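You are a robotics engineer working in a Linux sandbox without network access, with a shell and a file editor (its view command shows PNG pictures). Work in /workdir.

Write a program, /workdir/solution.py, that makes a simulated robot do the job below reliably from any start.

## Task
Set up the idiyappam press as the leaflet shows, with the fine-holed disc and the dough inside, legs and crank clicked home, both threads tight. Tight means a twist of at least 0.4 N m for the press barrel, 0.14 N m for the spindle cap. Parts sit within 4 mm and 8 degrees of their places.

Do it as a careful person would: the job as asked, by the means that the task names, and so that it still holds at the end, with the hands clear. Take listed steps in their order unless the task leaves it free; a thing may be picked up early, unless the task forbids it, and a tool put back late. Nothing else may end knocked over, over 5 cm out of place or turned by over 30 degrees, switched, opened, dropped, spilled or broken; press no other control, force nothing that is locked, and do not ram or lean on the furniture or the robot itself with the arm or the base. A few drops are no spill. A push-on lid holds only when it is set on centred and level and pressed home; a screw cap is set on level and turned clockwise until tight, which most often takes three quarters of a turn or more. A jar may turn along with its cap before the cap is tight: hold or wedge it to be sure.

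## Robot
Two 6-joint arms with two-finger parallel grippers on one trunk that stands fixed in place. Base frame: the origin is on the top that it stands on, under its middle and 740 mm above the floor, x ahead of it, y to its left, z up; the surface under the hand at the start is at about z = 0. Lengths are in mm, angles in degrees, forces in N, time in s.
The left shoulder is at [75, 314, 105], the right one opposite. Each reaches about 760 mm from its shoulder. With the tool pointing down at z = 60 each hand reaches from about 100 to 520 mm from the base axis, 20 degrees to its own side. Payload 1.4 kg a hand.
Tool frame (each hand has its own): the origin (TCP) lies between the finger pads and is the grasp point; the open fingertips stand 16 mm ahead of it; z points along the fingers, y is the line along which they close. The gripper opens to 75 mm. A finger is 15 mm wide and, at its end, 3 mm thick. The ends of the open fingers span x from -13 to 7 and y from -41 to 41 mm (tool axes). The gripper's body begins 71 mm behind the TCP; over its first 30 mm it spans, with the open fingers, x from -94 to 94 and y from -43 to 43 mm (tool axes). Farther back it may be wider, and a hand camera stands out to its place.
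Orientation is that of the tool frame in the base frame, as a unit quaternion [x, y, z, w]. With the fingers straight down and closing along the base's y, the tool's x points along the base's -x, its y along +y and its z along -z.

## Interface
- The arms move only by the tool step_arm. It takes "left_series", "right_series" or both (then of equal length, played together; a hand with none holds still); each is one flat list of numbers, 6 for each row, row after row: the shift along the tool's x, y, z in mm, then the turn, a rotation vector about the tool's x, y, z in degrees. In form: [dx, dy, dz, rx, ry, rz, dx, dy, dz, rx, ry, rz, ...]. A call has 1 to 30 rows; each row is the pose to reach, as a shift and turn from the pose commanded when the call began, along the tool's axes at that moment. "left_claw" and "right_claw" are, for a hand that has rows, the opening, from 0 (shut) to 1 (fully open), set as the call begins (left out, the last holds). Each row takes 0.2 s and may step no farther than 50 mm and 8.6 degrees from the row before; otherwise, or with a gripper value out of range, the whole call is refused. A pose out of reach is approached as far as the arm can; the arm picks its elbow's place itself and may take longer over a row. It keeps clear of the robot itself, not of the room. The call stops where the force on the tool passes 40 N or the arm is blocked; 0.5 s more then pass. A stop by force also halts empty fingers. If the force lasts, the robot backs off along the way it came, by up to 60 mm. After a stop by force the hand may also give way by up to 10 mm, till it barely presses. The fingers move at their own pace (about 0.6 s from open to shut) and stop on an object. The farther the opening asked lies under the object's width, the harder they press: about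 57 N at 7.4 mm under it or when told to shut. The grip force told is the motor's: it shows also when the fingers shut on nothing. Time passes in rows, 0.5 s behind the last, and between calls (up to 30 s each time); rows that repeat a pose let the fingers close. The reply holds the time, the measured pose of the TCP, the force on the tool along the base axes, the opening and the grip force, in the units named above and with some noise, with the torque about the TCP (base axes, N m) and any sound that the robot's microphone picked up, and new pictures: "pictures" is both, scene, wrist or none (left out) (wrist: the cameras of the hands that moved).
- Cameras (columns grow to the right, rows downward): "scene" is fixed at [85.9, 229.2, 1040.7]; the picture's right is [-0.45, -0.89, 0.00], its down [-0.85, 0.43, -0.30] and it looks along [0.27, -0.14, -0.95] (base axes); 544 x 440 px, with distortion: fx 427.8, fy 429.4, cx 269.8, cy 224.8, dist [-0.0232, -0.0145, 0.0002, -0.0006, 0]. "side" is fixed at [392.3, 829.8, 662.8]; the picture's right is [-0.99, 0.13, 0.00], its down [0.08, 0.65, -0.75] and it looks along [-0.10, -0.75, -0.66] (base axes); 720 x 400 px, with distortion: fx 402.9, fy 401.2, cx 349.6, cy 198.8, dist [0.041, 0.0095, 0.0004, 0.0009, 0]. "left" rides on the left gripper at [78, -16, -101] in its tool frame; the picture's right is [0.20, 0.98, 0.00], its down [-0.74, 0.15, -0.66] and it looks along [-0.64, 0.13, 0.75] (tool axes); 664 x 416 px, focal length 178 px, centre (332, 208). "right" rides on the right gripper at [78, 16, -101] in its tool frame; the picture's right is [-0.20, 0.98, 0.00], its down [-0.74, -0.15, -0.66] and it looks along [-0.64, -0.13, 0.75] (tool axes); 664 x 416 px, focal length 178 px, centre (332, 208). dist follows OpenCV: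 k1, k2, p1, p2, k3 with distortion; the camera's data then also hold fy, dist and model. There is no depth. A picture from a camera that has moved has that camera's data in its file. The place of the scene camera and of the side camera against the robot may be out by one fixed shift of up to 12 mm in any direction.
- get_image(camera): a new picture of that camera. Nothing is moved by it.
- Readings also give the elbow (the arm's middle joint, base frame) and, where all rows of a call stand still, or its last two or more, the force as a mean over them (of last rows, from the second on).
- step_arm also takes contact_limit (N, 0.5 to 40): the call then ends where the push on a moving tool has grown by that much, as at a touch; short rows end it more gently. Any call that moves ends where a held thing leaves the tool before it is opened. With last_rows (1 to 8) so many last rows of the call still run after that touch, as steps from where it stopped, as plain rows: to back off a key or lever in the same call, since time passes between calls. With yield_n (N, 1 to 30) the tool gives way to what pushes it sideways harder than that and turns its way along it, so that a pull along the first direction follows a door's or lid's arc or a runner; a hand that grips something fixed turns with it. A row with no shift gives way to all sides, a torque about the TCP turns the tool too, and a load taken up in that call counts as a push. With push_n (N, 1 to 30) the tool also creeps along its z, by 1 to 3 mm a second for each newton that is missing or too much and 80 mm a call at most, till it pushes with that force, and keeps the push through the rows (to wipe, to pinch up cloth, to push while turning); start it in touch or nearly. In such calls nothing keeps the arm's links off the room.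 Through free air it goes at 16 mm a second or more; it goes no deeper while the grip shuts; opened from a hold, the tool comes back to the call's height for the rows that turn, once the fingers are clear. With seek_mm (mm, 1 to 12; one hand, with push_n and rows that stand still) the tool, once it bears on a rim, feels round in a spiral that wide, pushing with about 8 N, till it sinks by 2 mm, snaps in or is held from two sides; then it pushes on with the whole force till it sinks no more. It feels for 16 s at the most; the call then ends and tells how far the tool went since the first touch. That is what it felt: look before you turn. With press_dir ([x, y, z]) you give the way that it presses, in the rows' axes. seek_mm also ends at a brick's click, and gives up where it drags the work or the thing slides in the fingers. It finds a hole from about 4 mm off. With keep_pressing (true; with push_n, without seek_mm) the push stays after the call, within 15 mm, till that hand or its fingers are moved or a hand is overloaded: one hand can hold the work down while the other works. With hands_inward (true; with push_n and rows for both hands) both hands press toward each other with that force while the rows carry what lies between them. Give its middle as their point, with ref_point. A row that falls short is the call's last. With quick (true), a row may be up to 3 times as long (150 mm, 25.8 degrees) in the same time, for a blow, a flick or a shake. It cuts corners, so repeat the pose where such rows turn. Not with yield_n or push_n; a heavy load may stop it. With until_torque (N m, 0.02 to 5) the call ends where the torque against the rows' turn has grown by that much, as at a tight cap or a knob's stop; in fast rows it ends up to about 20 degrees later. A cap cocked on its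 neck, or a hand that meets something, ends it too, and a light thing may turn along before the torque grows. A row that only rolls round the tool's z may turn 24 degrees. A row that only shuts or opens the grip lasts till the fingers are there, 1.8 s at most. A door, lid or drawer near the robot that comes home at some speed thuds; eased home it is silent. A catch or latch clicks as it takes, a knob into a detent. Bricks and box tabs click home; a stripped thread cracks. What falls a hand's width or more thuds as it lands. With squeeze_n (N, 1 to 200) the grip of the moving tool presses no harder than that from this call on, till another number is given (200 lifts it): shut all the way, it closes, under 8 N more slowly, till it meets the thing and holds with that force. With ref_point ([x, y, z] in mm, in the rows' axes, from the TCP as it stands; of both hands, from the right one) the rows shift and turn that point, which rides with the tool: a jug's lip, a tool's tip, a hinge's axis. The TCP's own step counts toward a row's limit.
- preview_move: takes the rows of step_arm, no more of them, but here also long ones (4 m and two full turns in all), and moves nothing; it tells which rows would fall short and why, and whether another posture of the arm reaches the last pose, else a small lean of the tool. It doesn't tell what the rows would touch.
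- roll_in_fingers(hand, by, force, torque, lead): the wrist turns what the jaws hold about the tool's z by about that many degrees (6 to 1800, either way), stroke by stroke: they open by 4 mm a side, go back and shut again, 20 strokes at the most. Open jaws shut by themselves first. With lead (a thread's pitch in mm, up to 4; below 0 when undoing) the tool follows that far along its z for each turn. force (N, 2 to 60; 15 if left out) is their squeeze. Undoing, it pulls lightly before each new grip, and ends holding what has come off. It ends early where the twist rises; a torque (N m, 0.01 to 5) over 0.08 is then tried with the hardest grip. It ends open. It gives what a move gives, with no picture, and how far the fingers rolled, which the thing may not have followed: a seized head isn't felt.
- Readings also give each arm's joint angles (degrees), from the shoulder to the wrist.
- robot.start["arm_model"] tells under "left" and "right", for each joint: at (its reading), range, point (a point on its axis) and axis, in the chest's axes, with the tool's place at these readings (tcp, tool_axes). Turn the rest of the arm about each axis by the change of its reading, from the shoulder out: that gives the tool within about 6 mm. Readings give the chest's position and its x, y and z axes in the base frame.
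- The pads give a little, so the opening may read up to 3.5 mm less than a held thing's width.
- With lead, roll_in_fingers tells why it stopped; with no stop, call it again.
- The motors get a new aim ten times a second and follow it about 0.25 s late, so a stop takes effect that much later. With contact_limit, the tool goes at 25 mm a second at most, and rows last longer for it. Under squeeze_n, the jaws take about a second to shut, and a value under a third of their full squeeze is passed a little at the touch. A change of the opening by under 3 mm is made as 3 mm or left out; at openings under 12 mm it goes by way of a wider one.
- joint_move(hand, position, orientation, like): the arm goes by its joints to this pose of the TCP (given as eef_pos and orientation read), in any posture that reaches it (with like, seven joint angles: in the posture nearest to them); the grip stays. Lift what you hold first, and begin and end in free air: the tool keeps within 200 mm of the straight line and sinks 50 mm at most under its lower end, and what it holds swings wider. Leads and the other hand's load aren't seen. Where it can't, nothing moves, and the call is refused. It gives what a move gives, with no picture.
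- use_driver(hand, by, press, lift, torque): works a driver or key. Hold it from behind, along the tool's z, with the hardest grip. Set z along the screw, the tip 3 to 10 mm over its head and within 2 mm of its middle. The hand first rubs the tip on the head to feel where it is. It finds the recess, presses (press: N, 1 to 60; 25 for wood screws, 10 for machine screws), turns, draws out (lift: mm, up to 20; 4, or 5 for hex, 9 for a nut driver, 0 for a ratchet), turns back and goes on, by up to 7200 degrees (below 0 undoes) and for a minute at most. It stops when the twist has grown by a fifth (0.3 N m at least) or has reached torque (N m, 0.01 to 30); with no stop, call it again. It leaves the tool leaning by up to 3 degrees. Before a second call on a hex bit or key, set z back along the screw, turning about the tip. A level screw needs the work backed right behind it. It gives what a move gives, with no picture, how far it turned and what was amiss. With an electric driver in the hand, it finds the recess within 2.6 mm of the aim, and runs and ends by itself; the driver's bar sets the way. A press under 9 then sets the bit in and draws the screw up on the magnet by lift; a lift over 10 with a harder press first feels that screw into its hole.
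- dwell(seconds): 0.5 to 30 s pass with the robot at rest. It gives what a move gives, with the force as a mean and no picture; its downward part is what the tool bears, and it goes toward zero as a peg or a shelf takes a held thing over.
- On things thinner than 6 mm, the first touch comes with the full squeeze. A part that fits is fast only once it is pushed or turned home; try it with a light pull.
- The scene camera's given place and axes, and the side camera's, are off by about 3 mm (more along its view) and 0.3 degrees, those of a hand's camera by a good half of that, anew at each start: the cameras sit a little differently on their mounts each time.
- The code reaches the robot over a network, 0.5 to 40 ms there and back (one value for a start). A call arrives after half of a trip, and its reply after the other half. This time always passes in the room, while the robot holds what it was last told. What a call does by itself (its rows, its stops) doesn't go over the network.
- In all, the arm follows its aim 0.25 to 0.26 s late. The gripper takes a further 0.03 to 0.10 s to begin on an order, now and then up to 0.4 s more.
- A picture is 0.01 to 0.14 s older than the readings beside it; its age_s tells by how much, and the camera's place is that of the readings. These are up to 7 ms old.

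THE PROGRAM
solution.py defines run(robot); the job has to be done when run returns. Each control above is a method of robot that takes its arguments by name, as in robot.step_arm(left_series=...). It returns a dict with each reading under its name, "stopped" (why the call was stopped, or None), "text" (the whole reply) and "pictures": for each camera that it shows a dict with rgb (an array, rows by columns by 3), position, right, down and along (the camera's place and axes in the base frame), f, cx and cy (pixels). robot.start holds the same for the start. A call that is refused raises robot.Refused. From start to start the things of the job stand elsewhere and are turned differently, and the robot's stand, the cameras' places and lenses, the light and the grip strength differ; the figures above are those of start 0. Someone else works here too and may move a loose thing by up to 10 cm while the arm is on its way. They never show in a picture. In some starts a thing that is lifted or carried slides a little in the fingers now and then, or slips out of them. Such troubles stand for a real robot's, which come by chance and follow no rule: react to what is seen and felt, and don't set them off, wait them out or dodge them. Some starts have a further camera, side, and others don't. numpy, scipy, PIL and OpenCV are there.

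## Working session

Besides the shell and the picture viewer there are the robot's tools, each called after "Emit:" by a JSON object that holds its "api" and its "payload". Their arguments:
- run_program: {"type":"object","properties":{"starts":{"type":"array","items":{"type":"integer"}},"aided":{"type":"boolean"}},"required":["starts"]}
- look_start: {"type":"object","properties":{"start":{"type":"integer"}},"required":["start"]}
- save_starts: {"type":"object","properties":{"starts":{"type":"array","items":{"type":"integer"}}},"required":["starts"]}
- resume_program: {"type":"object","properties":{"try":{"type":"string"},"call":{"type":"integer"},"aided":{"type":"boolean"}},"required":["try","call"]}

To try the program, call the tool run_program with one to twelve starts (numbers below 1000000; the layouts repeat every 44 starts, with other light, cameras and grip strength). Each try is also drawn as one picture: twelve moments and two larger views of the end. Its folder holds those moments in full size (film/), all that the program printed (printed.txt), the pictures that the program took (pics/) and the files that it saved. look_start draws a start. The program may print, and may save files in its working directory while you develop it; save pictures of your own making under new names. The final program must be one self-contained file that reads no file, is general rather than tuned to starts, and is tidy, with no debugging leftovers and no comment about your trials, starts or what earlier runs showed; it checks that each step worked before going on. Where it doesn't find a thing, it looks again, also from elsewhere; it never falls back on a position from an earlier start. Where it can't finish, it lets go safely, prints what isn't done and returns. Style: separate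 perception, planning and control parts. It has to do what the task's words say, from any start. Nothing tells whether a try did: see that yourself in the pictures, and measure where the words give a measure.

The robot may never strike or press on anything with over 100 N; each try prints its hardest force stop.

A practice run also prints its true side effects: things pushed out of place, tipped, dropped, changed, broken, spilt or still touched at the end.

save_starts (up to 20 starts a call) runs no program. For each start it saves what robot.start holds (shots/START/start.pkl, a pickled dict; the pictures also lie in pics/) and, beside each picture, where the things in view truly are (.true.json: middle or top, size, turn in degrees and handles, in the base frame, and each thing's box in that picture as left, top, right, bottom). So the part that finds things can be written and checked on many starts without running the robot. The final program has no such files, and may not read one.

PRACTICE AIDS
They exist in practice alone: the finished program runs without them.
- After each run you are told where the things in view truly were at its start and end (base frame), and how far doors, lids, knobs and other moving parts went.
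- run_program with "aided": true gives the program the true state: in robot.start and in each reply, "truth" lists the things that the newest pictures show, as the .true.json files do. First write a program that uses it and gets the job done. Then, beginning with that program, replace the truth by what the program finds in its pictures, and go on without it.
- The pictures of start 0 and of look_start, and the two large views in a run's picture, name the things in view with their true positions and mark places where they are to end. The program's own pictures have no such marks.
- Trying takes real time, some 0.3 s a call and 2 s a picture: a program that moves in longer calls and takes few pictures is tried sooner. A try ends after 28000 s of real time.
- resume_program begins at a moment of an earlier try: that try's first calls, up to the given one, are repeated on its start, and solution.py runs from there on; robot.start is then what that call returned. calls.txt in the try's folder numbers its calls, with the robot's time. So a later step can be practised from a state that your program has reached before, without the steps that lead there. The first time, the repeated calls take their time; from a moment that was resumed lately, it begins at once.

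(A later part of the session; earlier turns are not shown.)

```bash
cd /workdir && cat src/s50_bench.py && cat src/s40_search.py
```

```text
# ======================================================================================
# Perception: what is known of the table, and keeping it up to date
# ======================================================================================

class Setback(Exception):
    """Something did not go as meant; the step has to be looked at and tried again."""


# How many there are of each part, and the height of its foot as it is laid out on a tray.
KIT = {"bracket": (1, 4), "dish": (1, 4), "barrel": (1, 4), "cap": (1, 4), "disc": (3, 14),
       "piston": (1, 4), "dough": (1, 4), "crank": (1, 4), "leg": (3, 7)}
# What each part goes onto or into, in the leaflet's order.
HOSTS = {"leg": "board", "dish": "board", "bracket": "board", "disc": "bracket", "barrel": "bracket",
         "dough": "barrel", "piston": "barrel", "cap": "barrel", "crank": "cap"}
TRAY_FLOOR, BOARD_TOP = 4.0, 20.0
PRESS_PLAY = (1.5, 1.5, 0, 0, 0, 2)          # how far the press may shift and turn between two pictures
FOUND = 0.4                                  # match over several views from which a thing counts as found
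SEEN = 0.3                                   # match in one view from which a thing counts as still there
GLIMPSED = 0.17                              # the same for a thing that is half hidden
INSIDE = {"dough": GLIMPSED, "disc": SEEN}   # the same for the parts that sit deep in the press
FINE_HOLES = 0.19                            # coarseness below which a disc is the fine-holed one


class Bench:
    """The trays, the press as far as it is built (the board first), and the loose parts."""

    def __init__(self, scene, leaflet):
        self.leaflet, self.first_scene = leaflet, scene
        self.table = grid(((-400, -600), (20, 600)), 20.0, leaflet.pose)
        scene.rig.learn_table([scene], self.table)
        places = grid(((-380, -400), (-40, 400)), 4.0, leaflet.pose)
        quality, board = best_first(standing([scene], "board", places, [], 3))[0]
        if quality < FOUND:
            raise Setback("the board is not in sight")
        square = yaw_of(leaflet.pose) - 90
        board.pose = upright(board.place, square + wrap(yaw_of(board.pose) - square, 120))
        self.press, self.loose, self.spares = [board], [], []
        self.trays = find_trays([scene], self.frame)
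        self.holes = sorted(LEG_SPOTS, key=lambda spot: -apply(board.pose, spot) @ self.frame[:3, 0])
        self.stands = []                   # the wooden blocks on which the legs and the discs are laid out
        self.doubted = set()               # things that were once thought to have been moved
        self.misses = []                   # poses in which the fingers shut on nothing
        fit([scene], self.things, [on_table(thing, 5, 2) for thing in self.things], (3, 2), [scene.rig])

    @property
    def board(self):
        return self.press[0]

    @property
    def frame(self):
        """At the board, with x toward the wall."""
        return upright(self.board.place, yaw_of(self.leaflet.pose))

    @property
    def things(self):
        return self.trays + self.press + self.loose + self.spares

    def fitted(self, kind):
        return [thing for thing in self.press if thing.kind == kind]

    def without(self, *things):
        return [thing for thing in self.things if thing not in things]

    def on_board(self, thing):
        return norm((thing.place - self.board.place)[:2]) < 80

    def on_stand(self, thing):
        return thing.place[2] > TRAY_FLOOR + 6 and any(norm((thing.place - stand.place)[:2]) < 10
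                                                      for stand in self.stands)

    def area(self, border, step):
        """Places over the trays and the board, and over a border round them."""
        points = np.vstack([thing.skin() for thing in (*self.trays, self.board)])
        points = apply(inverse(self.frame), points)[:, :2]
        return grid((points.min(0) - border, points.max(0) + border), step, self.frame)

    def goal(self, kind):
        """The pose that the next part of a kind is to have; of the legs, the farthest goes first."""
        place = self.fitted(HOSTS[kind])[0].place
        if kind == "leg":
            place = next(hole for hole in apply(self.board.pose, self.holes)
                         if all(norm(leg.place - hole) > LEG_CIRCLE for leg in self.fitted(kind)))
        return upright((*place[:2], HANDLING[kind].home), yaw_of(self.board.pose) + 13 * (kind == "barrel"))

    def seat_of(self, part):
        """The pose of a part when it has been let go in its place."""
        how = HANDLING[part.kind]
        height = how.let_go if part.kind in THREADS else how.home
        return upright((*self.goal(part.kind)[:2, 3], height), yaw_of(part.pose))

    def seated(self, kind):
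        """A part of a kind as it would sit if it had fallen into its place."""
        return Thing(kind, self.seat_of(Thing(kind, self.board.pose)))

    def obstacles(self, *left_out):
        """All that stands on the table; a missing part may be sitting in the press."""
        unseen = [self.seated(kind) for kind, host in HOSTS.items()
                  if self.missing(kind) and self.fitted(host)]
        return self.without(*left_out) + self.stands + unseen

    def seat(self, part):
        part.pose = self.seat_of(part)
        self.loose = [thing for thing in self.loose if thing is not part]
        self.press.append(part)

    # ---- the whole table, from many views ----

    def calibrate(self, rig, views, scene):
        """Finds a first estimate of an arm's errors from the outlines of the trays and the board."""
        rig.learn_table(views, self.table[sample(scene.map("pale"), scene.project(self.table)) > 128])
        marks = self.trays + [self.board]

        def trial(guess):
            rig.errors = guess.copy()
            for view in views:
                view.jitter[:] = 0
                view.update()
            fit(views, marks, [], (60, 45, 30, 20, 12), [rig], jitter=0.3)
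            fit(views, marks, [], (8, 5, 3), [rig], jitter=1.0)
            return np.median([match(views, mark) for mark in marks])

        tried = []
        for guess in [np.zeros(18), *np.random.default_rng(0).normal(size=(10, 18)) * rig.spread * 0.7]:
            tried.append((trial(guess), guess))
            if tried[-1][0] > FOUND + 0.1:
                return
        if trial(best_first(tried)[0][1]) < FOUND:
            raise Setback("a hand's pictures do not agree with the scene camera's")

    def find_trays_again(self, views):
        """Refits the trays, and searches for them anew unless the views bear both out."""
        if min(fit_tray(views, tray, self.things) for tray in self.trays) < FOUND:
            self.trays = find_trays(views, self.frame)

    def find_leaflet_again(self, views):
        places = grid(((100, -120), (300, 120)), 6.0, self.frame)
        self.leaflet = find_leaflet(views, places, [yaw_of(self.frame)], self.things)[1]

    def adjust(self, views, reaches, rigs=()):
        """Fits all things, and the errors of some rigs, to all views at once."""
        freedoms = [on_table(thing, 4, 2) for thing in self.without(*self.press)]
        fit(views, self.things, freedoms + [Freedom(self.press, (4, 4, 0, 0, 0, 2))], reaches, rigs,
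            jitter=1.0 if rigs else 2.0)

    def missing(self, kind):
        return KIT[kind][0] - sum(thing.kind == kind for thing in self.things)

    def floors(self, step):
        """Places where a stray part may be: on the table, on a tray, on the board or the legs' stand."""
        places = self.area(100, step)
        high = [self.board] + [stand for stand in self.stands if stand.kind == "leg stand"]
        for thing in self.trays + high:
            hull = thing.shape.solids[0].hull
            local = apply(inverse(thing.pose), places) * (1, 1, 0) + hull.centre * UP
            places[hull.distance(local) < 0, 2] = BOARD_TOP if thing in high else TRAY_FLOOR
        return [places[places[:, 2] == height] for height in (0, TRAY_FLOOR, BOARD_TOP)]

    def bare_spots(self):
        """Places on the table itself in the middle, where they are in plain sight."""
        spots, back = self.floors(30.0)[0], inverse(self.frame)
        right, left = (apply(back, tray.place)[1] for tray in self.trays)
        along, across, _ = apply(back, spots).T
        return spots[(across > right) & (across < left) & (along > -240) & (spots[:, 0] > 140)]

    def note_stands(self):
        """Takes it that each leg and each disc lies on a stand, set square on its tray."""
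        for thing in self.things:
            if f"{thing.kind} stand" in SHAPES:
                tray = min(self.trays, key=lambda tray: norm(tray.place - thing.place))
                square = upright(thing.place * (1, 1, 0), yaw_of(tray.pose))
                self.stands.append(Thing(f"{thing.kind} stand", square))

    def find_kit(self, views, floors=(), doubt=0.0):
        """Searches for the missing parts: as they are laid out and, on some floors, as dropped."""
        for kind in filter(self.missing, KIT):
            count, trays = self.missing(kind) + 2, self.area(20, 4.0) + KIT[kind][1] * UP
            found = standing(views, kind, trays, self.things, count)
            found += [(quality - doubt, thing) for places in floors
                      for quality, thing in dropped(views, kind, places, self.things, count)]
            for quality, thing in best_first(found):
                if (quality > FOUND and self.missing(kind)
                        and not any(map(thing.overlaps, self.loose + self.spares))):
                    (self.spares if kind == "disc" else self.loose).append(thing)

    def choose_disc(self, views):
        """Picks the fine-holed disc out of the spares, unless it is known already."""
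        if self.spares and all(thing.kind != "disc" for thing in self.loose + self.press):
            holes = {disc: coarseness(views, disc, self.things) for disc in self.spares}
            finest = min(holes, key=holes.get)
            if holes[finest] < FINE_HOLES:
                self.spares.remove(finest)
                self.loose.append(finest)

    def take_stock(self, views, scene):
        """Checks everything against new views, and searches for what is no longer where it was."""
        fit(views, self.things, [], (6, 4), jitter=2.0)
        self.find_trays_again(views)
        self.adjust(views, (3, 2))
        if match(views, self.board, self.things) < SEEN:
            found = standing(views, "board", grid(((-130, -130), (130, 130)), 4.0, self.frame), [], 3)
            self.find_press(views, best_first(found)[0][1].place, range(-180, 180, 10))
        gone = [thing for thing in self.things if match(views, thing, self.things) < FOUND]
        self.loose = [thing for thing in self.loose if thing not in gone]
        self.spares = [thing for thing in self.spares if thing not in gone]
        floors = self.floors(4.0)
        self.find_kit(views, [changed(self.first_scene, scene, places) for places in floors], 0.08)
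        self.find_kit(views, floors, 0.18)
        self.adjust(views, (2, 1.5))
        self.choose_disc(views)

    # ---- close up, from one view ----

    def sight(self, view, subjects, spread, held=()):
        """Refits some things and, by what stands around, the view; tells how well they match."""
        landmarks = [thing for thing in self.without(*subjects, *held)
                     if thing.kind == "tray" or norm((thing.place - view.eye)[:2]) < 300]

        def trial(reaches):
            fit([view], subjects + landmarks, [Freedom(subjects, spread)], reaches, others=held, jitter=3.0)
            return max(match([view], thing, [*self.things, *held]) for thing in subjects)

        return best_fit([view], subjects, trial, ((4, 2.5, 1.5), (8, 5, 3, 1.5)), enough=0.45)

    def sight_part(self, view, part):
        if self.sight(view, [part], (2, 2, 0.3, 0, 0, 3 * (part.fallen or part.shape.period > 0))) < SEEN:
            raise Setback(f"the {part.kind} is not where it was")

    def sight_press(self, view, held=()):
        if self.sight(view, self.press, PRESS_PLAY, held) < SEEN:
            raise Setback("the press is not where it was")

    def sight_neighbours(self, view, part):
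        """Checks that nothing in plain sight near a part has been moved."""
        for thing in set(self.loose + self.spares) - self.doubted - {part}:
            if (norm(thing.place - part.place) < 200
                    and view.visible(thing.skin(), self.without(thing)).all()
                    and match([view], thing, self.things) < GLIMPSED):
                self.doubted.add(thing)
                raise Setback(f"the {thing.kind} has been moved")

    def find_press(self, views, centre, turns):
        """Fits the press anew about a centre, from several guesses of how far it has turned."""
        def trial(turn):
            motion = upright((*centre[:2], 0), turn) @ pose(-self.board.place * (1, 1, 0))
            for thing in self.press:
                thing.pose = motion @ thing.pose
            fit(views, self.press, [Freedom(self.press, (3, 3, 0, 0, 0, 4))], (6, 4, 2.5))
            return sum(match(views, thing, self.things) for thing in self.press)

        best_fit(views, self.press, trial, turns)

    def sight_screwed(self, view, part, centre):
        """Finds the press again after screwing, which may have dragged it round a little."""
        yaw = yaw_of(part.pose)
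        self.find_press([view], centre, range(0, -30, -4))
        self.sight_press(view)
        part.pose = upright(part.place, yaw)
        self.sight_part(view, part)

    def sight_fitted(self, view, part, turns=(0,)):
        """Refits a part that sits in the press, and tells how well it matches."""
        flat = part.kind == "dish"
        spread = (2, 2, 0, 0, 0, 0) if flat else (2, 2, 2, 2, 2, 4 * bool(part.shape.period))
        shifts = [np.zeros(3)] + flat * [polar(4, angle) for angle in range(0, 360, 60)]

        def trial(start):
            part.pose = part.pose @ upright(*start)
            fit([view], [part], [Freedom([part], spread)], (4, 2.5, 1.5), others=self.press)
            return match([view], part, self.press)

        quality = best_fit([view], [part], trial, itertools.product(shifts, turns))
        return quality if part.kind != "disc" or all_brass(view, part, self.press) else 0.0

    def confirm(self, view, part):
        """Checks the part that was seated last; one that has not clicked must show in its place."""
        self.press.remove(part)
        self.sight(view, self.press, PRESS_PLAY, [part])
        seen = Thing(part.kind, self.seat_of(part))
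        quality = self.sight_fitted(view, seen)
        off = norm((seen.place - self.seat_of(part)[:3, 3])[:2]) > 2.8
        if quality < INSIDE.get(part.kind, FOUND) and part.kind not in CLICKING:
            raise Setback(f"the {part.kind} does not show in its place")
        if off and part.kind == "dish":
            self.loose.append(seen)
            raise Setback("the dish sits off its place")
        self.seat(part)
        if quality > SEEN and not off and part.kind != "leg":
            part.pose = upright((*seen.place[:2], part.place[2]), yaw_of(seen.pose))

    def find_inside(self, view, kind):
        """Tells whether a part has fallen into its place; one that has to click is still loose there."""
        part = self.seated(kind)
        turns = np.arange(0, part.shape.period or 1, 15)
        if self.sight_fitted(view, part, turns) < INSIDE.get(kind, FOUND):
            return False
        if kind in CLICKING:
            part.pose = upright(part.place, yaw_of(part.pose))
            self.loose.append(part)
        else:
            self.seat(part)
            self.confirm(view, part)
        return True


def sight_held(view, kind, grip, doubt):
    """Fits a part in the fingers as it was taken, and as it may have slid or swung since.

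    A slide must show the more clearly the longer it is, and by a margin unless the grip is in doubt.
    Gives the match and the part's pose in the tool's frame.
    """
    part = Thing("squeezed dough" if kind == "dough" else kind, grip)
    frame = upright(apply(view.tool, TIP), heading_of(view.tool))
    by_wall = np.array([0.8, 0.4, 0.5, 2.6, 1.5, 1.0]) * bool(HANDLING[kind].offset)

    def refit(sink, swing, spread, reach):
        part.pose = frame @ pose(-sink * UP, rot([0, swing, 0])) @ inverse(frame) @ view.tool @ grip
        fit([view], [part], [Freedom([part], spread + by_wall, frame)], (reach, 2, 1.5))
        return match([view], part), inverse(view.tool) @ part.pose

    def merit(entry):
        return entry[0] - 0.008 * norm(apply(entry[1] @ inverse(grip), TIP) - TIP)

    steady = refit(0, 0, (0.6, 0.3, 0.5, 0.4, 1, 0.5), 2.5)
    slid = max((refit(sink, swing, (1.2, 0.3, 1.5, 0.4, 2, 2.5), 4)
                for sink in (1, 4, 7, 11) for swing in (0, -5, 5, -11, 11)), key=merit)
    return slid if merit(slid) > steady[0] + (0.0 if doubt else 0.03) else steady
# ======================================================================================
# Perception: searching the table for things
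# ======================================================================================

def grid(area, step, frame=np.eye(4)):
    """Places on the table between two corners, which are given in a frame."""
    (x0, y0), (x1, y1) = area
    return apply(frame, np.mgrid[x0:x1:step, y0:y1:step, 0:1].reshape(3, -1).T)


def likeness(views, shape, slack, stance, places):
    """A quick measure of how well a shape shows when shifted to each of some places near together."""
    turn, places = stance[:3, :3], places + stance[:3, 3]
    frame = pose(places.mean(0), turn)
    sums, counts = np.zeros((2, 2, len(places)))
    for view in views:
        if not view.inside(view.project(frame[:3, 3]), -60):
            continue
        points, tangents, source = view.outline(shape, frame)
        if not len(points):
            continue
        keep = thinned(source, 48 // len(set(source)))
        points, tangents = points[keep] @ turn.T, tangents[keep] @ turn.T
        normals = view.normals(points + frame[:3, 3], tangents)[1]
        directions = np.rint(bearing(normals.T) / 180 * View.DIRECTIONS).astype(int) % View.DIRECTIONS
        probes = [(0, view.edge_maps(slack), directions, points)]
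        probes += [(1, view.map(solid.colour)[None], 0, solid.surface(8) @ turn.T)
                   for solid in shape.solids if solid.colour]
        for cue, maps, channels, offsets in probes:
            values, seen = view.look_up(maps, channels, places[:, None] + offsets)
            sums[cue] += values.mean(1)
            counts[cue] += seen.mean(1)
    edges, colours = sums / (counts + 0.3)
    return edges * (0.3 + 0.7 * colours)


def rim_contrast(views, stance, places):
    """A quick measure of how well a tray's rim parts dark from light at each of some places."""
    tray = SHAPES["tray"].solids[0]
    core, normal = tray.outline(20.0)
    rims = [apply(stance, core + normal * (tray.radius + out) + 6 * UP) for out in (-7, 7)]
    total = 0.0
    for view in views:
        (inner, _), (outer, seen) = (view.look_up(view.map("dark")[None], 0, places[:, None] + rim)
                                     for rim in rims)
        total += (inner * (1 - outer) * seen).mean(1)
    return total


def scan(measure, stances, places, count):
    """The poses that are best by a measure, no two of them at the same spot."""
    if not len(places):
        return []
    cells = np.unique((places[:, :2] - places[0, :2]) // 110 @ (1, 100), return_inverse=True)[1]
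    scores = np.zeros((len(stances), len(places)))
    for (i, stance), cell in itertools.product(enumerate(stances), range(cells.max() + 1)):
        scores[i, cells == cell] = measure(stance, places[cells == cell])
    poses = []
    for _ in range(count):
        i, j = np.unravel_index(scores.argmax(), scores.shape)
        poses.append(shifted(stances[i], places[j]))
        scores[:, norm(places - places[j]) < 15] = 0
    return poses


def yaws(period, step):
    return [upright((0, 0, 0), yaw) for yaw in np.arange(0, period or 1, step)]


def vacant(places, things):
    """The places on which none of the things stands."""
    hulls = [item for thing in things for item in thing.hulls()]
    for (hull, frame), rise in itertools.product(hulls, (6, 12)):
        places = places[hull.distance(apply(inverse(frame), places + rise * UP)) > 3]
    return places


def changed(before, after, places):
    """The places near which two views of a fixed camera differ."""
    old, new = (np.log(cv2.GaussianBlur(view.image, (0, 0), 0.8) + 10) for view in (before, after))
    share = cv2.blur((abs(new - old).max(-1) > 0.2).astype(np.float32), (9, 9))
    return places[sample(share, after.project(places + 6 * UP)) > 0.15]


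def standing(views, kind, places, others, count):
    """Things of a kind that may stand upright at some places, with how well each matches."""
    shape, found = SHAPES[kind], []
    core, axis = shape.core()
    measure = functools.partial(likeness, views, core, 1)
    for spot in scan(measure, yaws(0, 1), vacant(places, others) - axis, count):
        poses = [turn_about(apply(spot, axis), rotvec(turn)) @ spot for turn in yaws(shape.period, 6)]
        thing = Thing(kind, max(poses, key=lambda p: likeness(views, shape, 1, p, np.zeros((1, 3)))[0]))
        fit(views, [thing], [on_table(thing, 4, 6)], (3, 2), others=others)
        found.append((match(views, thing, others), thing))
    return found


def lying(views, kind, places, others, count):
    """Things of a kind that may have fallen over at some places, with how well each matches."""
    fall, found = FALLS[kind], []
    stances = [resting(kind, yaw, fall.lean + prop, roll)
               for yaw, prop, roll in itertools.product(range(0, 360, 12), fall.props, fall.rolls)]
    measure = functools.partial(likeness, views, Thing(kind, stances[0]).shape, 2)
    for spot in scan(measure, stances, vacant(places, others), count):
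        thing = Thing(kind, spot)
        fit(views, [thing], [on_table(thing, 6, 8)], (5, 3, 2), others=others)
        found.append((match(views, thing, others), thing))
    return found


def dropped(views, kind, places, others, count):
    """Things of a kind that may have landed at some places in any way, also aslant on an edge."""
    found = lying(views, kind, places, others, count + 2) if kind in FALLS else []
    found += standing(views, kind, places, others, count)
    for quality, level in found[:]:
        thing = Thing(kind, level.pose)
        freedom = Freedom([thing], (5, 5, 5, 10, 10, 6), pose(thing.skin().mean(0)))
        fit(views, [thing], [freedom], (8, 5, 3, 2), others=others)
        aslant = match(views, thing, others)
        if aslant > quality + 0.1 and norm(rotvec(thing.pose @ inverse(level.pose))) > 3:
            found.append((aslant, thing))
    faint = 0.14 * (kind == "leg")         # a lying leg mirrors what it lies on
    return [(quality + faint * thing.fallen, thing) for quality, thing in found]


def best_first(found):
    return sorted(found, key=lambda entry: -entry[0])


def fit_tray(views, tray, others=()):
    """Fits a tray as it lies and, as it is nearly square, crosswise in each corner; gives the match."""
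    def trial(turn):
        tray.pose = tray.pose @ turn
        fit(views, [tray], [on_table(tray, 10, 5)], (5, 3, 2), others=others)
        return match(views, tray, others)

    crosswise = [upright((x, y, 0), 90) for x, y in box_corners(15, 15)]
    return best_fit(views, [tray], trial, [np.eye(4), *crosswise])


def find_leaflet(views, places, turns, others=()):
    """The leaflet, whose x runs from the middle of its foot to the wall, and how well it matches."""
    measure, found = functools.partial(likeness, views, SHAPES["leaflet"], 2), []
    for spot in scan(measure, [upright((0, 0, 0), turn) for turn in turns], places, 3):
        leaflet = Thing("leaflet", spot)
        fit(views, [leaflet], [on_table(leaflet, 8, 2)], (4, 3, 2), others=others)
        found.append((match(views, leaflet, others), leaflet))
    return best_first(found)[0]


def find_trays(views, frame):
    """The two trays on either side of a frame, in the order of its y."""
    places, trays = grid(((-120, -450), (120, 450)), 10.0, frame), []
    for _ in range(2):
        spots = scan(functools.partial(rim_contrast, views), yaws(180, 4), places, 2)
        trays.append(max((Thing("tray", spot) for spot in spots), key=lambda tray: fit_tray(views, tray)))
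        places = places[norm(places - trays[-1].place) > 260]
    return sorted(trays, key=lambda tray: tray.place @ frame[:3, 1])


def all_brass(view, disc, others):
    """Whether brass shows all over a disc's face; past one that sits aslant, the dish shows."""
    face = apply(disc.pose, [polar(radius, angle, 4) for radius in (3, 8, 13, 17)
                             for angle in range(0, 360, 20)])
    brass = sample(view.map("yellow"), view.project(face))[view.visible(face, set(others) - {disc})]
    return len(brass) > 0 and brass.mean() > 0.9 * 255


def coarseness(views, disc, others):
    """How dark the darkest hole in a disc's face is beside the brass: fine holes hardly show."""
    spots = np.mgrid[-26:26, -26:26, 4:5].reshape(3, -1).T
    face, points = norm(spots[:, :2]) < 17, apply(disc.pose, spots)
    brush, depths = cv2.getStructuringElement(cv2.MORPH_ELLIPSE, (17, 17)), []
    for view in sorted(views, key=lambda view: norm(view.eye - disc.place) ** 2 / view.eye[2]):
        if len(depths) < 3 and view.visible(points[face], set(others) - {disc}).all():
            light = sample(view.image, view.project(points))[:, :2].mean(1)
            light = cv2.GaussianBlur(light.reshape(52, 52), (0, 0), 1.0)
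            brass = cv2.morphologyEx(light, cv2.MORPH_CLOSE, brush)
            depths.append(1 - (light / (brass + 1)).ravel()[face].min())
    return np.mean(depths) if depths else 1.0
```

```bash
cd /workdir && cat src/s60_plan.py
```

```text
# ======================================================================================
# Planning: reach, free space and routes
# ======================================================================================

def tool_at(point, heading, tilt):
    """The pose of the tool that has its tip at a point."""
    turn = tool_turn(heading, tilt)
    return pose(point - turn @ TIP, turn)


def radial(arm, point):
    return bearing(point - arm.kinematics.base)


def margin(arm, tool):
    return arm.kinematics.margin(arm.motors(tool))


def least_tilt(arm, spots, start=0.0, spare=3.0):
    """The least tilt at which the tip reaches all these points with their headings, or None."""
    for tilt in np.arange(start, 82, 2.0):
        if all(margin(arm, tool_at(point, heading, tilt)) > spare for point, heading in spots):
            return tilt
    return None


def within_reach(arm, tool, point=TIP):
    """A pose, leant outward about a point of the tool as far as the elbow and the wrist need it."""
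    pivot = apply(tool, point)
    for lean in range(45):
        leant = turn_about(pivot, polar(-lean, radial(arm, pivot) + 90)) @ tool
        elbow, wrist = arm.motors(leant)[2:4]
        if elbow > Kinematics.LOW[2] + 7 and wrist < Kinematics.HIGH[3] - 1:
            return leant
    raise Setback("a pose is out of the arm's reach")


def column(centre, radius, height):
    return np.array([polar(radius, angle, z) + (*centre, 0)
                     for angle in range(0, 360, 15) for z in np.arange(0, height, 20)])


ROBOT_BODY = np.vstack([column((60, 300), 66, 180), column((60, -300), 66, 180),
                        column((-30, 0), 60, 500)])


class Space:
    """What stands in the way of a hand: things, the robot's body, the table, the leaflet, the wall."""

    LEAFLET_SLOPE, WALL = 0.52, 160.0

    def __init__(self, things, leaflet, half_width=210.0, floor=0.0, misses=()):
        self.points = np.vstack([ROBOT_BODY] + [thing.skin() for thing in things])
        self.to_leaflet, self.half_width = inverse(leaflet), half_width
        self.floor, self.misses = floor, misses

    @classmethod
    def around(cls, bench, *left_out):
        return cls(bench.obstacles(*left_out), bench.leaflet.pose, misses=bench.misses)

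    @classmethod
    def before(cls, leaflet):
        """As long as the table is unknown, the hands stay high and well in front of the leaflet."""
        return cls([], leaflet.pose @ pose((-30, 0, 0)), np.inf, floor=125)

    def plus(self, thing):
        space = copy.copy(self)
        space.points = np.vstack([self.points, thing.skin()])
        return space

    def missed(self, tool):
        """How often the fingers have shut on nothing in much the same pose."""
        return sum(norm(tool[:3, 3] - miss[:3, 3]) < 15 and abs(tool[:3, 1] @ miss[:3, 1]) > 0.9
                   for miss in self.misses)

    def pinched(self, tool, how):
        """Whether anything lies in the way of the fingers as they shut on a part."""
        x, y, z = abs(apply(inverse(tool), self.points)).T
        return ((x < 8) & (y > how.width / 2 + 1.5) & (y < how.opening / 2) & (z < 16)).any()

    def clearance(self, tool, hulls, above=-np.inf):
        """Least distance of hulls on the tool from what is in the way above a height."""
        points = self.points[(norm(self.points - tool[:3, 3]) < 230) & (self.points[:, 2] > above)]
        least = 100.0
        for hull, frame in hulls:
            frame = tool @ frame
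            x, y, z = apply(self.to_leaflet @ frame, hull.corners).T
            beside = max(y.min(), -y.max()) - self.half_width
            least = min(least, max((self.LEAFLET_SLOPE * z - x).min() - 8, beside), self.WALL - x.max())
            if self.floor > above:
                least = min(least, z.min() - self.floor)
            near = points[norm(points - apply(frame, hull.centre)) < hull.radius + least]
            if len(near):
                least = min(least, hull.distance(apply(inverse(frame), near)).min())
        return least


def hand_hulls(arm, gap):
    return gripper_hulls(gap) + [(CAMERA_STALKS[arm.sign], np.eye(4))]


LEEWAY = 32.0              # that a hand keeps from everything as it travels


def raised(arm, q, height, back):
    """Motor angles with the tip at a height at the least, and drawn back toward the arm's foot."""
    tool = arm.rig.chain(q)[2]
    point = apply(tool, TIP)
    point[2] = max(point[2], height)
    point -= polar(back, radial(arm, point))
    tilt = least_tilt(arm, [(point, heading_of(tool))], tilt_of(tool), 1.0)
    return None if tilt is None else arm.motors(tool_at(point, heading_of(tool), tilt))


def tucked(q):
    """Motor angles with the hand drawn in and held high, on the same side of the arm's foot."""
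    return np.array([q[0], -25, -20, 80, 0, q[5]])


def detours(arm, start, end):
    """Ways through the joints, as their corners: straight, by way of greater heights, or tucked in."""
    ways = [[start, end]]
    for height, back in itertools.product(range(100, 380, 40), (0, 110)):
        first, last = raised(arm, start, height, 0), raised(arm, end, height, back)
        options = [first], [last], [first, last], [first, tucked(start), tucked(end), last]
        ways += [[start, *vias, end] for vias in options if all(via is not None for via in vias)]
    return ways + [[start, tucked(start), tucked(end), end]]


def route(arm, space, hulls, start, end):
    """Corners of a short way through the joints that keeps clear, the more so the farther out."""
    def tool(q):
        return arm.rig.chain(q)[2]

    ends = [(tool(q)[:3, 3], space.clearance(tool(q), hulls)) for q in (start, end)]
    touching = min(0.0, *(room for _, room in ends)) - 3

    def lack(corners):
        worst = 0.0
        for a, b in zip(corners, corners[1:]):
            for share in np.linspace(0, 1, 2 + int(abs(b - a).max() / 2.5))[1:]:
                here = tool(a + (b - a) * share)
                need = min(LEEWAY, *(room + 0.25 * norm(here[:3, 3] - at) for at, room in ends))
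                clear = space.clearance(here, hulls)
                worst = max(worst, need - clear if clear > touching else np.inf)
                if worst >= best[0]:
                    return worst
        return worst

    best = np.inf, None
    for corners in sorted(detours(arm, start, end), key=lambda way: norm(np.diff(way, axis=0)).sum()):
        best = min(best, (lack(corners), corners), key=lambda entry: entry[0])
        if best[0] < 2.0:
            break
    if best[1] is None:
        raise Setback("the hand has no free way")
    return best[1][1:]


CLOSEST_REACH = 210.0      # from an arm's foot, at which its hand works freely


def has_room(arm, leaflet):
    """Whether an arm stands far enough from the wall to swing past it."""
    return apply(inverse(leaflet.pose), arm.kinematics.base)[0] < -200


def rest_pose(arm):
    return arm.rig.chain(np.array([-78.0 * arm.sign, -10, -3, 81, 0, 0]))[2]


def survey_poses(arm, space, frame, count):
    """Poses from which a hand sees the board and the trays, with its joints as varied as can be."""
    options = []
    for x, y, swing, (z, lean) in itertools.product((-60, 0, 60), range(-330, 331, 55), (-50, 0, 50),
                                                    ((165, 0), (230, 0), (165, 28))):
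        target = apply(frame, (x, y, z))
        heading = radial(arm, target) + swing
        point = target - polar(0.45 * z + 2 * lean, heading)
        if norm((point - arm.kinematics.base)[:2]) > CLOSEST_REACH and abs(heading) < 85:
            tilt = least_tilt(arm, [(point, heading)], lean, 5.0)
            tool = tool_at(point, heading, tilt or 0.0)
            if (tilt is not None and tilt < 31 and arm.motors(tool)[2] > -52
                    and space.clearance(tool, hand_hulls(arm, 75)) > 28):
                options.append(tool)
    angles = np.array([arm.motors(tool) for tool in options]) * (1, 1, 0.7, 2, 1.5, 0.5)
    chosen = [norm(np.array(options)[:, :2, 3] - apply(frame, (-70, 0, 0))[:2]).argmin()]
    while len(chosen) < count:
        chosen.append(norm(angles[:, None] - angles[chosen]).min(1).argmax())
    return [options[i] for i in sorted(chosen, key=lambda i: arm.sign * angles[i, 0])]


HOVER = 45.0               # over a part before it is taken
ABOVE_ENTRY = 15.0         # over the press before a part goes in
STROKE = 96.0              # of the hand as it screws
TILTS = range(4, 77, 3)    # of the fingers, from straight down


@dataclass(frozen=True)
class Grasp:
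    """Which arm takes a part, and how."""

    arm: object
    how: Handling
    heading: float
    tilt: float
    side: int = 1
    raised: float = 0.0        # of the tip, to keep the fingers off the table

    def tool(self, foot, turned=0.0):
        """The tool's pose when the part's foot is at a place and the part is turned by an angle."""
        how, heading = self.how, self.heading + turned
        point = foot + polar(self.side * how.offset, heading + 90, how.height)
        return (turn_about(point, polar(-self.side * how.flare, heading))
                @ tool_at(point, heading, self.tilt))

    def on(self, part, rise=0.0):
        """The tool's pose at a height over its grip on a part, however that leans."""
        height = self.how.height
        return self.tool(apply(part.pose, height * UP) + (self.raised + rise - height) * UP)


def effort(arm, space, tool, gap, rise, push=0.0):
    """How awkward it is to come down by a height to a pose and to push there; inf if impossible."""
    low, high = arm.motors(tool), arm.motors(shifted(tool, rise * UP))
    lead = arm.lead(low, TIP, -push * UP)
    spare = min(arm.kinematics.margin(q) for q in (low, high, low + lead))
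    hulls, fingertips = hand_hulls(arm, gap), apply(tool, TIP)[2] - TIP_DEPTH
    if spare < 2.5 or min(apply(tool, hull.corners)[:, 2].min() for hull, _ in hulls[2:]) < 12:
        return np.inf
    room = min(space.clearance(shifted(tool, height * UP), hulls, fingertips + 1)
               for height in np.linspace(0, rise, 3))
    if room < 2:
        return np.inf
    return (2 * max(0, 12 - room) + 0.08 * abs(low[5]) + 0.4 * max(0, -40 - low[2])
            + max(0, 6 - spare) + 2 * max(0, abs(lead).max() - 15) + 25 * space.missed(tool))


def headings(arm, place):
    return radial(arm, place) + np.arange(-90, 91, 15)


def obstacles(bench, part):
    """What the hand must miss as it takes a part: all else, and the crank's own knob."""
    space = Space.around(bench, part)
    return space.plus(part) if part.kind == "crank" else space


def lift_of(bench, part):
    """How far a part has to be lifted straight up to be free."""
    return max(HOVER, bench.on_board(part) * (HANDLING[part.kind].entry + ABOVE_ENTRY - part.place[2]))


def standing_grasps(arms, bench, part):
    """All grasps of a standing part, the steepest first."""
    how = HANDLING[part.kind]
    shortfall = 0.0 if bench.on_stand(part) else max(TIP_DEPTH - 1.5 - how.height, 0.0)
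    return [Grasp(arm, how, heading, tilt, side, shortfall)
            for tilt, arm, side in itertools.product(TILTS, arms, (1, -1)[:1 + bool(how.offset)])
            for heading in headings(arm, part.place)]


def plan_transfer(arms, bench, part, goal):
    """The best grasp for taking a part to a goal and the angle that it is turned by on the way, or None."""
    how, space, lift = HANDLING[part.kind], obstacles(bench, part), lift_of(bench, part)
    foot = goal[:3, 3] * (1, 1, 0) + how.let_go * UP
    rise, period = how.entry + ABOVE_ENTRY - how.let_go, part.shape.period

    @functools.cache
    def placing(grasp):
        return effort(grasp.arm, space, grasp.tool(foot), how.parting, rise, how.push)

    least, best = np.inf, None
    for grasp in standing_grasps(arms, bench, part):
        if grasp.tilt >= least:
            break
        taking = grasp.tilt + effort(grasp.arm, space, grasp.on(part), how.opening, lift)
        if taking >= least or space.pinched(grasp.on(part), how):
            continue
        ends = []
        if period:
            turn = yaw_of(goal) - yaw_of(part.pose)
            ends += [(wrap(grasp.heading + turn + k), 0) for k in np.arange(0, 360, period)]
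        if part.kind != "bracket":
            ends += [(end, 10 * bool(period)) for end in headings(grasp.arm, foot)]
        for end, penalty in ends:
            cost = taking + penalty + placing(replace(grasp, heading=end))
            if cost < least:
                least, best = cost, (grasp, wrap(end - grasp.heading))
    return best


def plan_regrip(arms, bench, part, push, stroke=0.0):
    """The best grasp for pushing a part of the press, or for turning it by a stroke."""
    how, space = HANDLING[part.kind], obstacles(bench, part)
    best = np.inf, None
    for tilt, arm in itertools.product(TILTS, arms):
        if tilt >= best[0]:
            break
        for heading in headings(arm, part.place) + stroke / 2:
            grasp = Grasp(arm, how, heading, tilt)
            cost = tilt + max(effort(arm, space, grasp.tool(part.place, turned), how.opening, rise, push)
                              for turned, rise in ((0, 25), (-stroke / 2, 0), (-stroke - 12, 0)))
            best = min(best, (cost, grasp), key=lambda entry: entry[0])
    if best[1] is None:
        raise Setback(f"no arm can get hold of the {part.kind}")
    return best[1]


def cheapest(options, cost):
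    """Those options that are possible at all, by growing cost."""
    costs = [cost(option) for option in options]
    return [options[i] for i in np.argsort(costs, kind="stable") if costs[i] < np.inf]


def fallen_grasps(arms, space, part, leans, heights):
    """Grasps of a fallen part with the fingers leaning toward its foot, the easiest first."""
    def cost(grasp):
        return (effort(grasp.arm, with_part, grasp.on(part), grasp.how.opening, HOVER)
                + 0.5 * abs(grasps[grasp] - leans[0]))

    with_part, grasps = space.plus(part), {}
    lowest_tip = part.skin()[:, 2].min() + TIP_DEPTH + 2.5
    for arm, lean, height, way in itertools.product(arms, leans, heights, (1, -1)):
        how = replace(HANDLING[part.kind], height=height, **FALLS[part.kind].grip)
        heading = bearing(-way * part.pose[:3, 2])
        side = np.sign(part.pose[:3, 0] @ polar(1, heading + 90))
        shortfall = max(lowest_tip - apply(part.pose, height * UP)[2], 0)
        grasps[Grasp(arm, how, heading, way * lean, side, shortfall)] = lean
    return cheapest([grasp for grasp in grasps if not space.pinched(grasp.on(part), grasp.how)], cost)


def set_downs(arms, bench, space, part, lean):
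    """Poses with a lean in which a part may be left; a leg stands only in its hole."""
    if part.kind == "leg" and lean == 0:
        return [bench.goal("leg") @ turn for turn in yaws(360, 20)]
    roll = bearing((-part.pose[2, 0], part.pose[2, 1]))
    spots = [spot for spot in bench.bare_spots()
             if all(norm((spot - arm.kinematics.base)[:2]) > CLOSEST_REACH for arm in arms)]
    poses = [shifted(resting(part.kind, yaw, lean, roll), spot)
             for yaw in range(0, 360, 20) for spot in spots]
    return [end for end in poses if space.clearance(end, Thing(part.kind, np.eye(4)).hulls(), 0.5) > 22]


def easiest_ends(bench, space, grasp, part, poses):
    """The part in those poses that a grasp can bring it to, the easiest first."""
    def cost(end):
        around = space.plus(end) if part.fallen else space
        return effort(grasp.arm, around, end.pose @ hold, grasp.how.parting, HOVER,
                      grasp.how.push * bench.on_board(end))

    hold = inverse(part.pose) @ grasp.on(part)
    return cheapest([Thing(part.kind, end) for end in poses], cost)


def plan_relay(arms, bench, part):
    """A grasp for a standing part that cannot go straight in, and a handier pose to bring it to."""
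    def cost(grasp):
        return grasp.tilt + effort(grasp.arm, space, grasp.on(part), grasp.how.opening, 10)

    space = obstacles(bench, part)
    poses = set_downs(arms, bench, space, part, 0)
    free = [grasp for grasp in standing_grasps(arms, bench, part)
            if not space.pinched(grasp.on(part), grasp.how)]
    for grasp in cheapest(free, cost)[:8]:
        if ends := easiest_ends(bench, space, grasp, part, poses):
            return grasp, ends[0]
    raise Setback(f"no arm can bring the {part.kind} to its place")


def plan_righting(arms, bench, part):
    """A grasp for a fallen part, and a pose to bring it to: standing, or else lying handier."""
    fall, space = FALLS[part.kind], Space.around(bench, part)
    steep = range(42, 26, -3), fall.heights[:1]
    anyhow = sorted(range(-42, 43, 6), key=abs), fall.heights
    ways = [(steep, fall.rights_itself), (anyhow, fall.lean)]
    propped = len(fall.props) > 1 and abs(lean_of(part.pose) - fall.lean) > 4
    for grips, lean in reversed(ways) if propped else ways:
        poses = set_downs(arms, bench, space, part, lean)
        for grasp in fallen_grasps(arms, space, part, *grips)[:8]:
            for end in easiest_ends(bench, space, grasp, part, poses):
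                if grips is steep or len(fallen_grasps(arms, space, end, *steep)) > 3:
                    return grasp, end
    raise Setback(f"no arm can stand the {part.kind} up")
```

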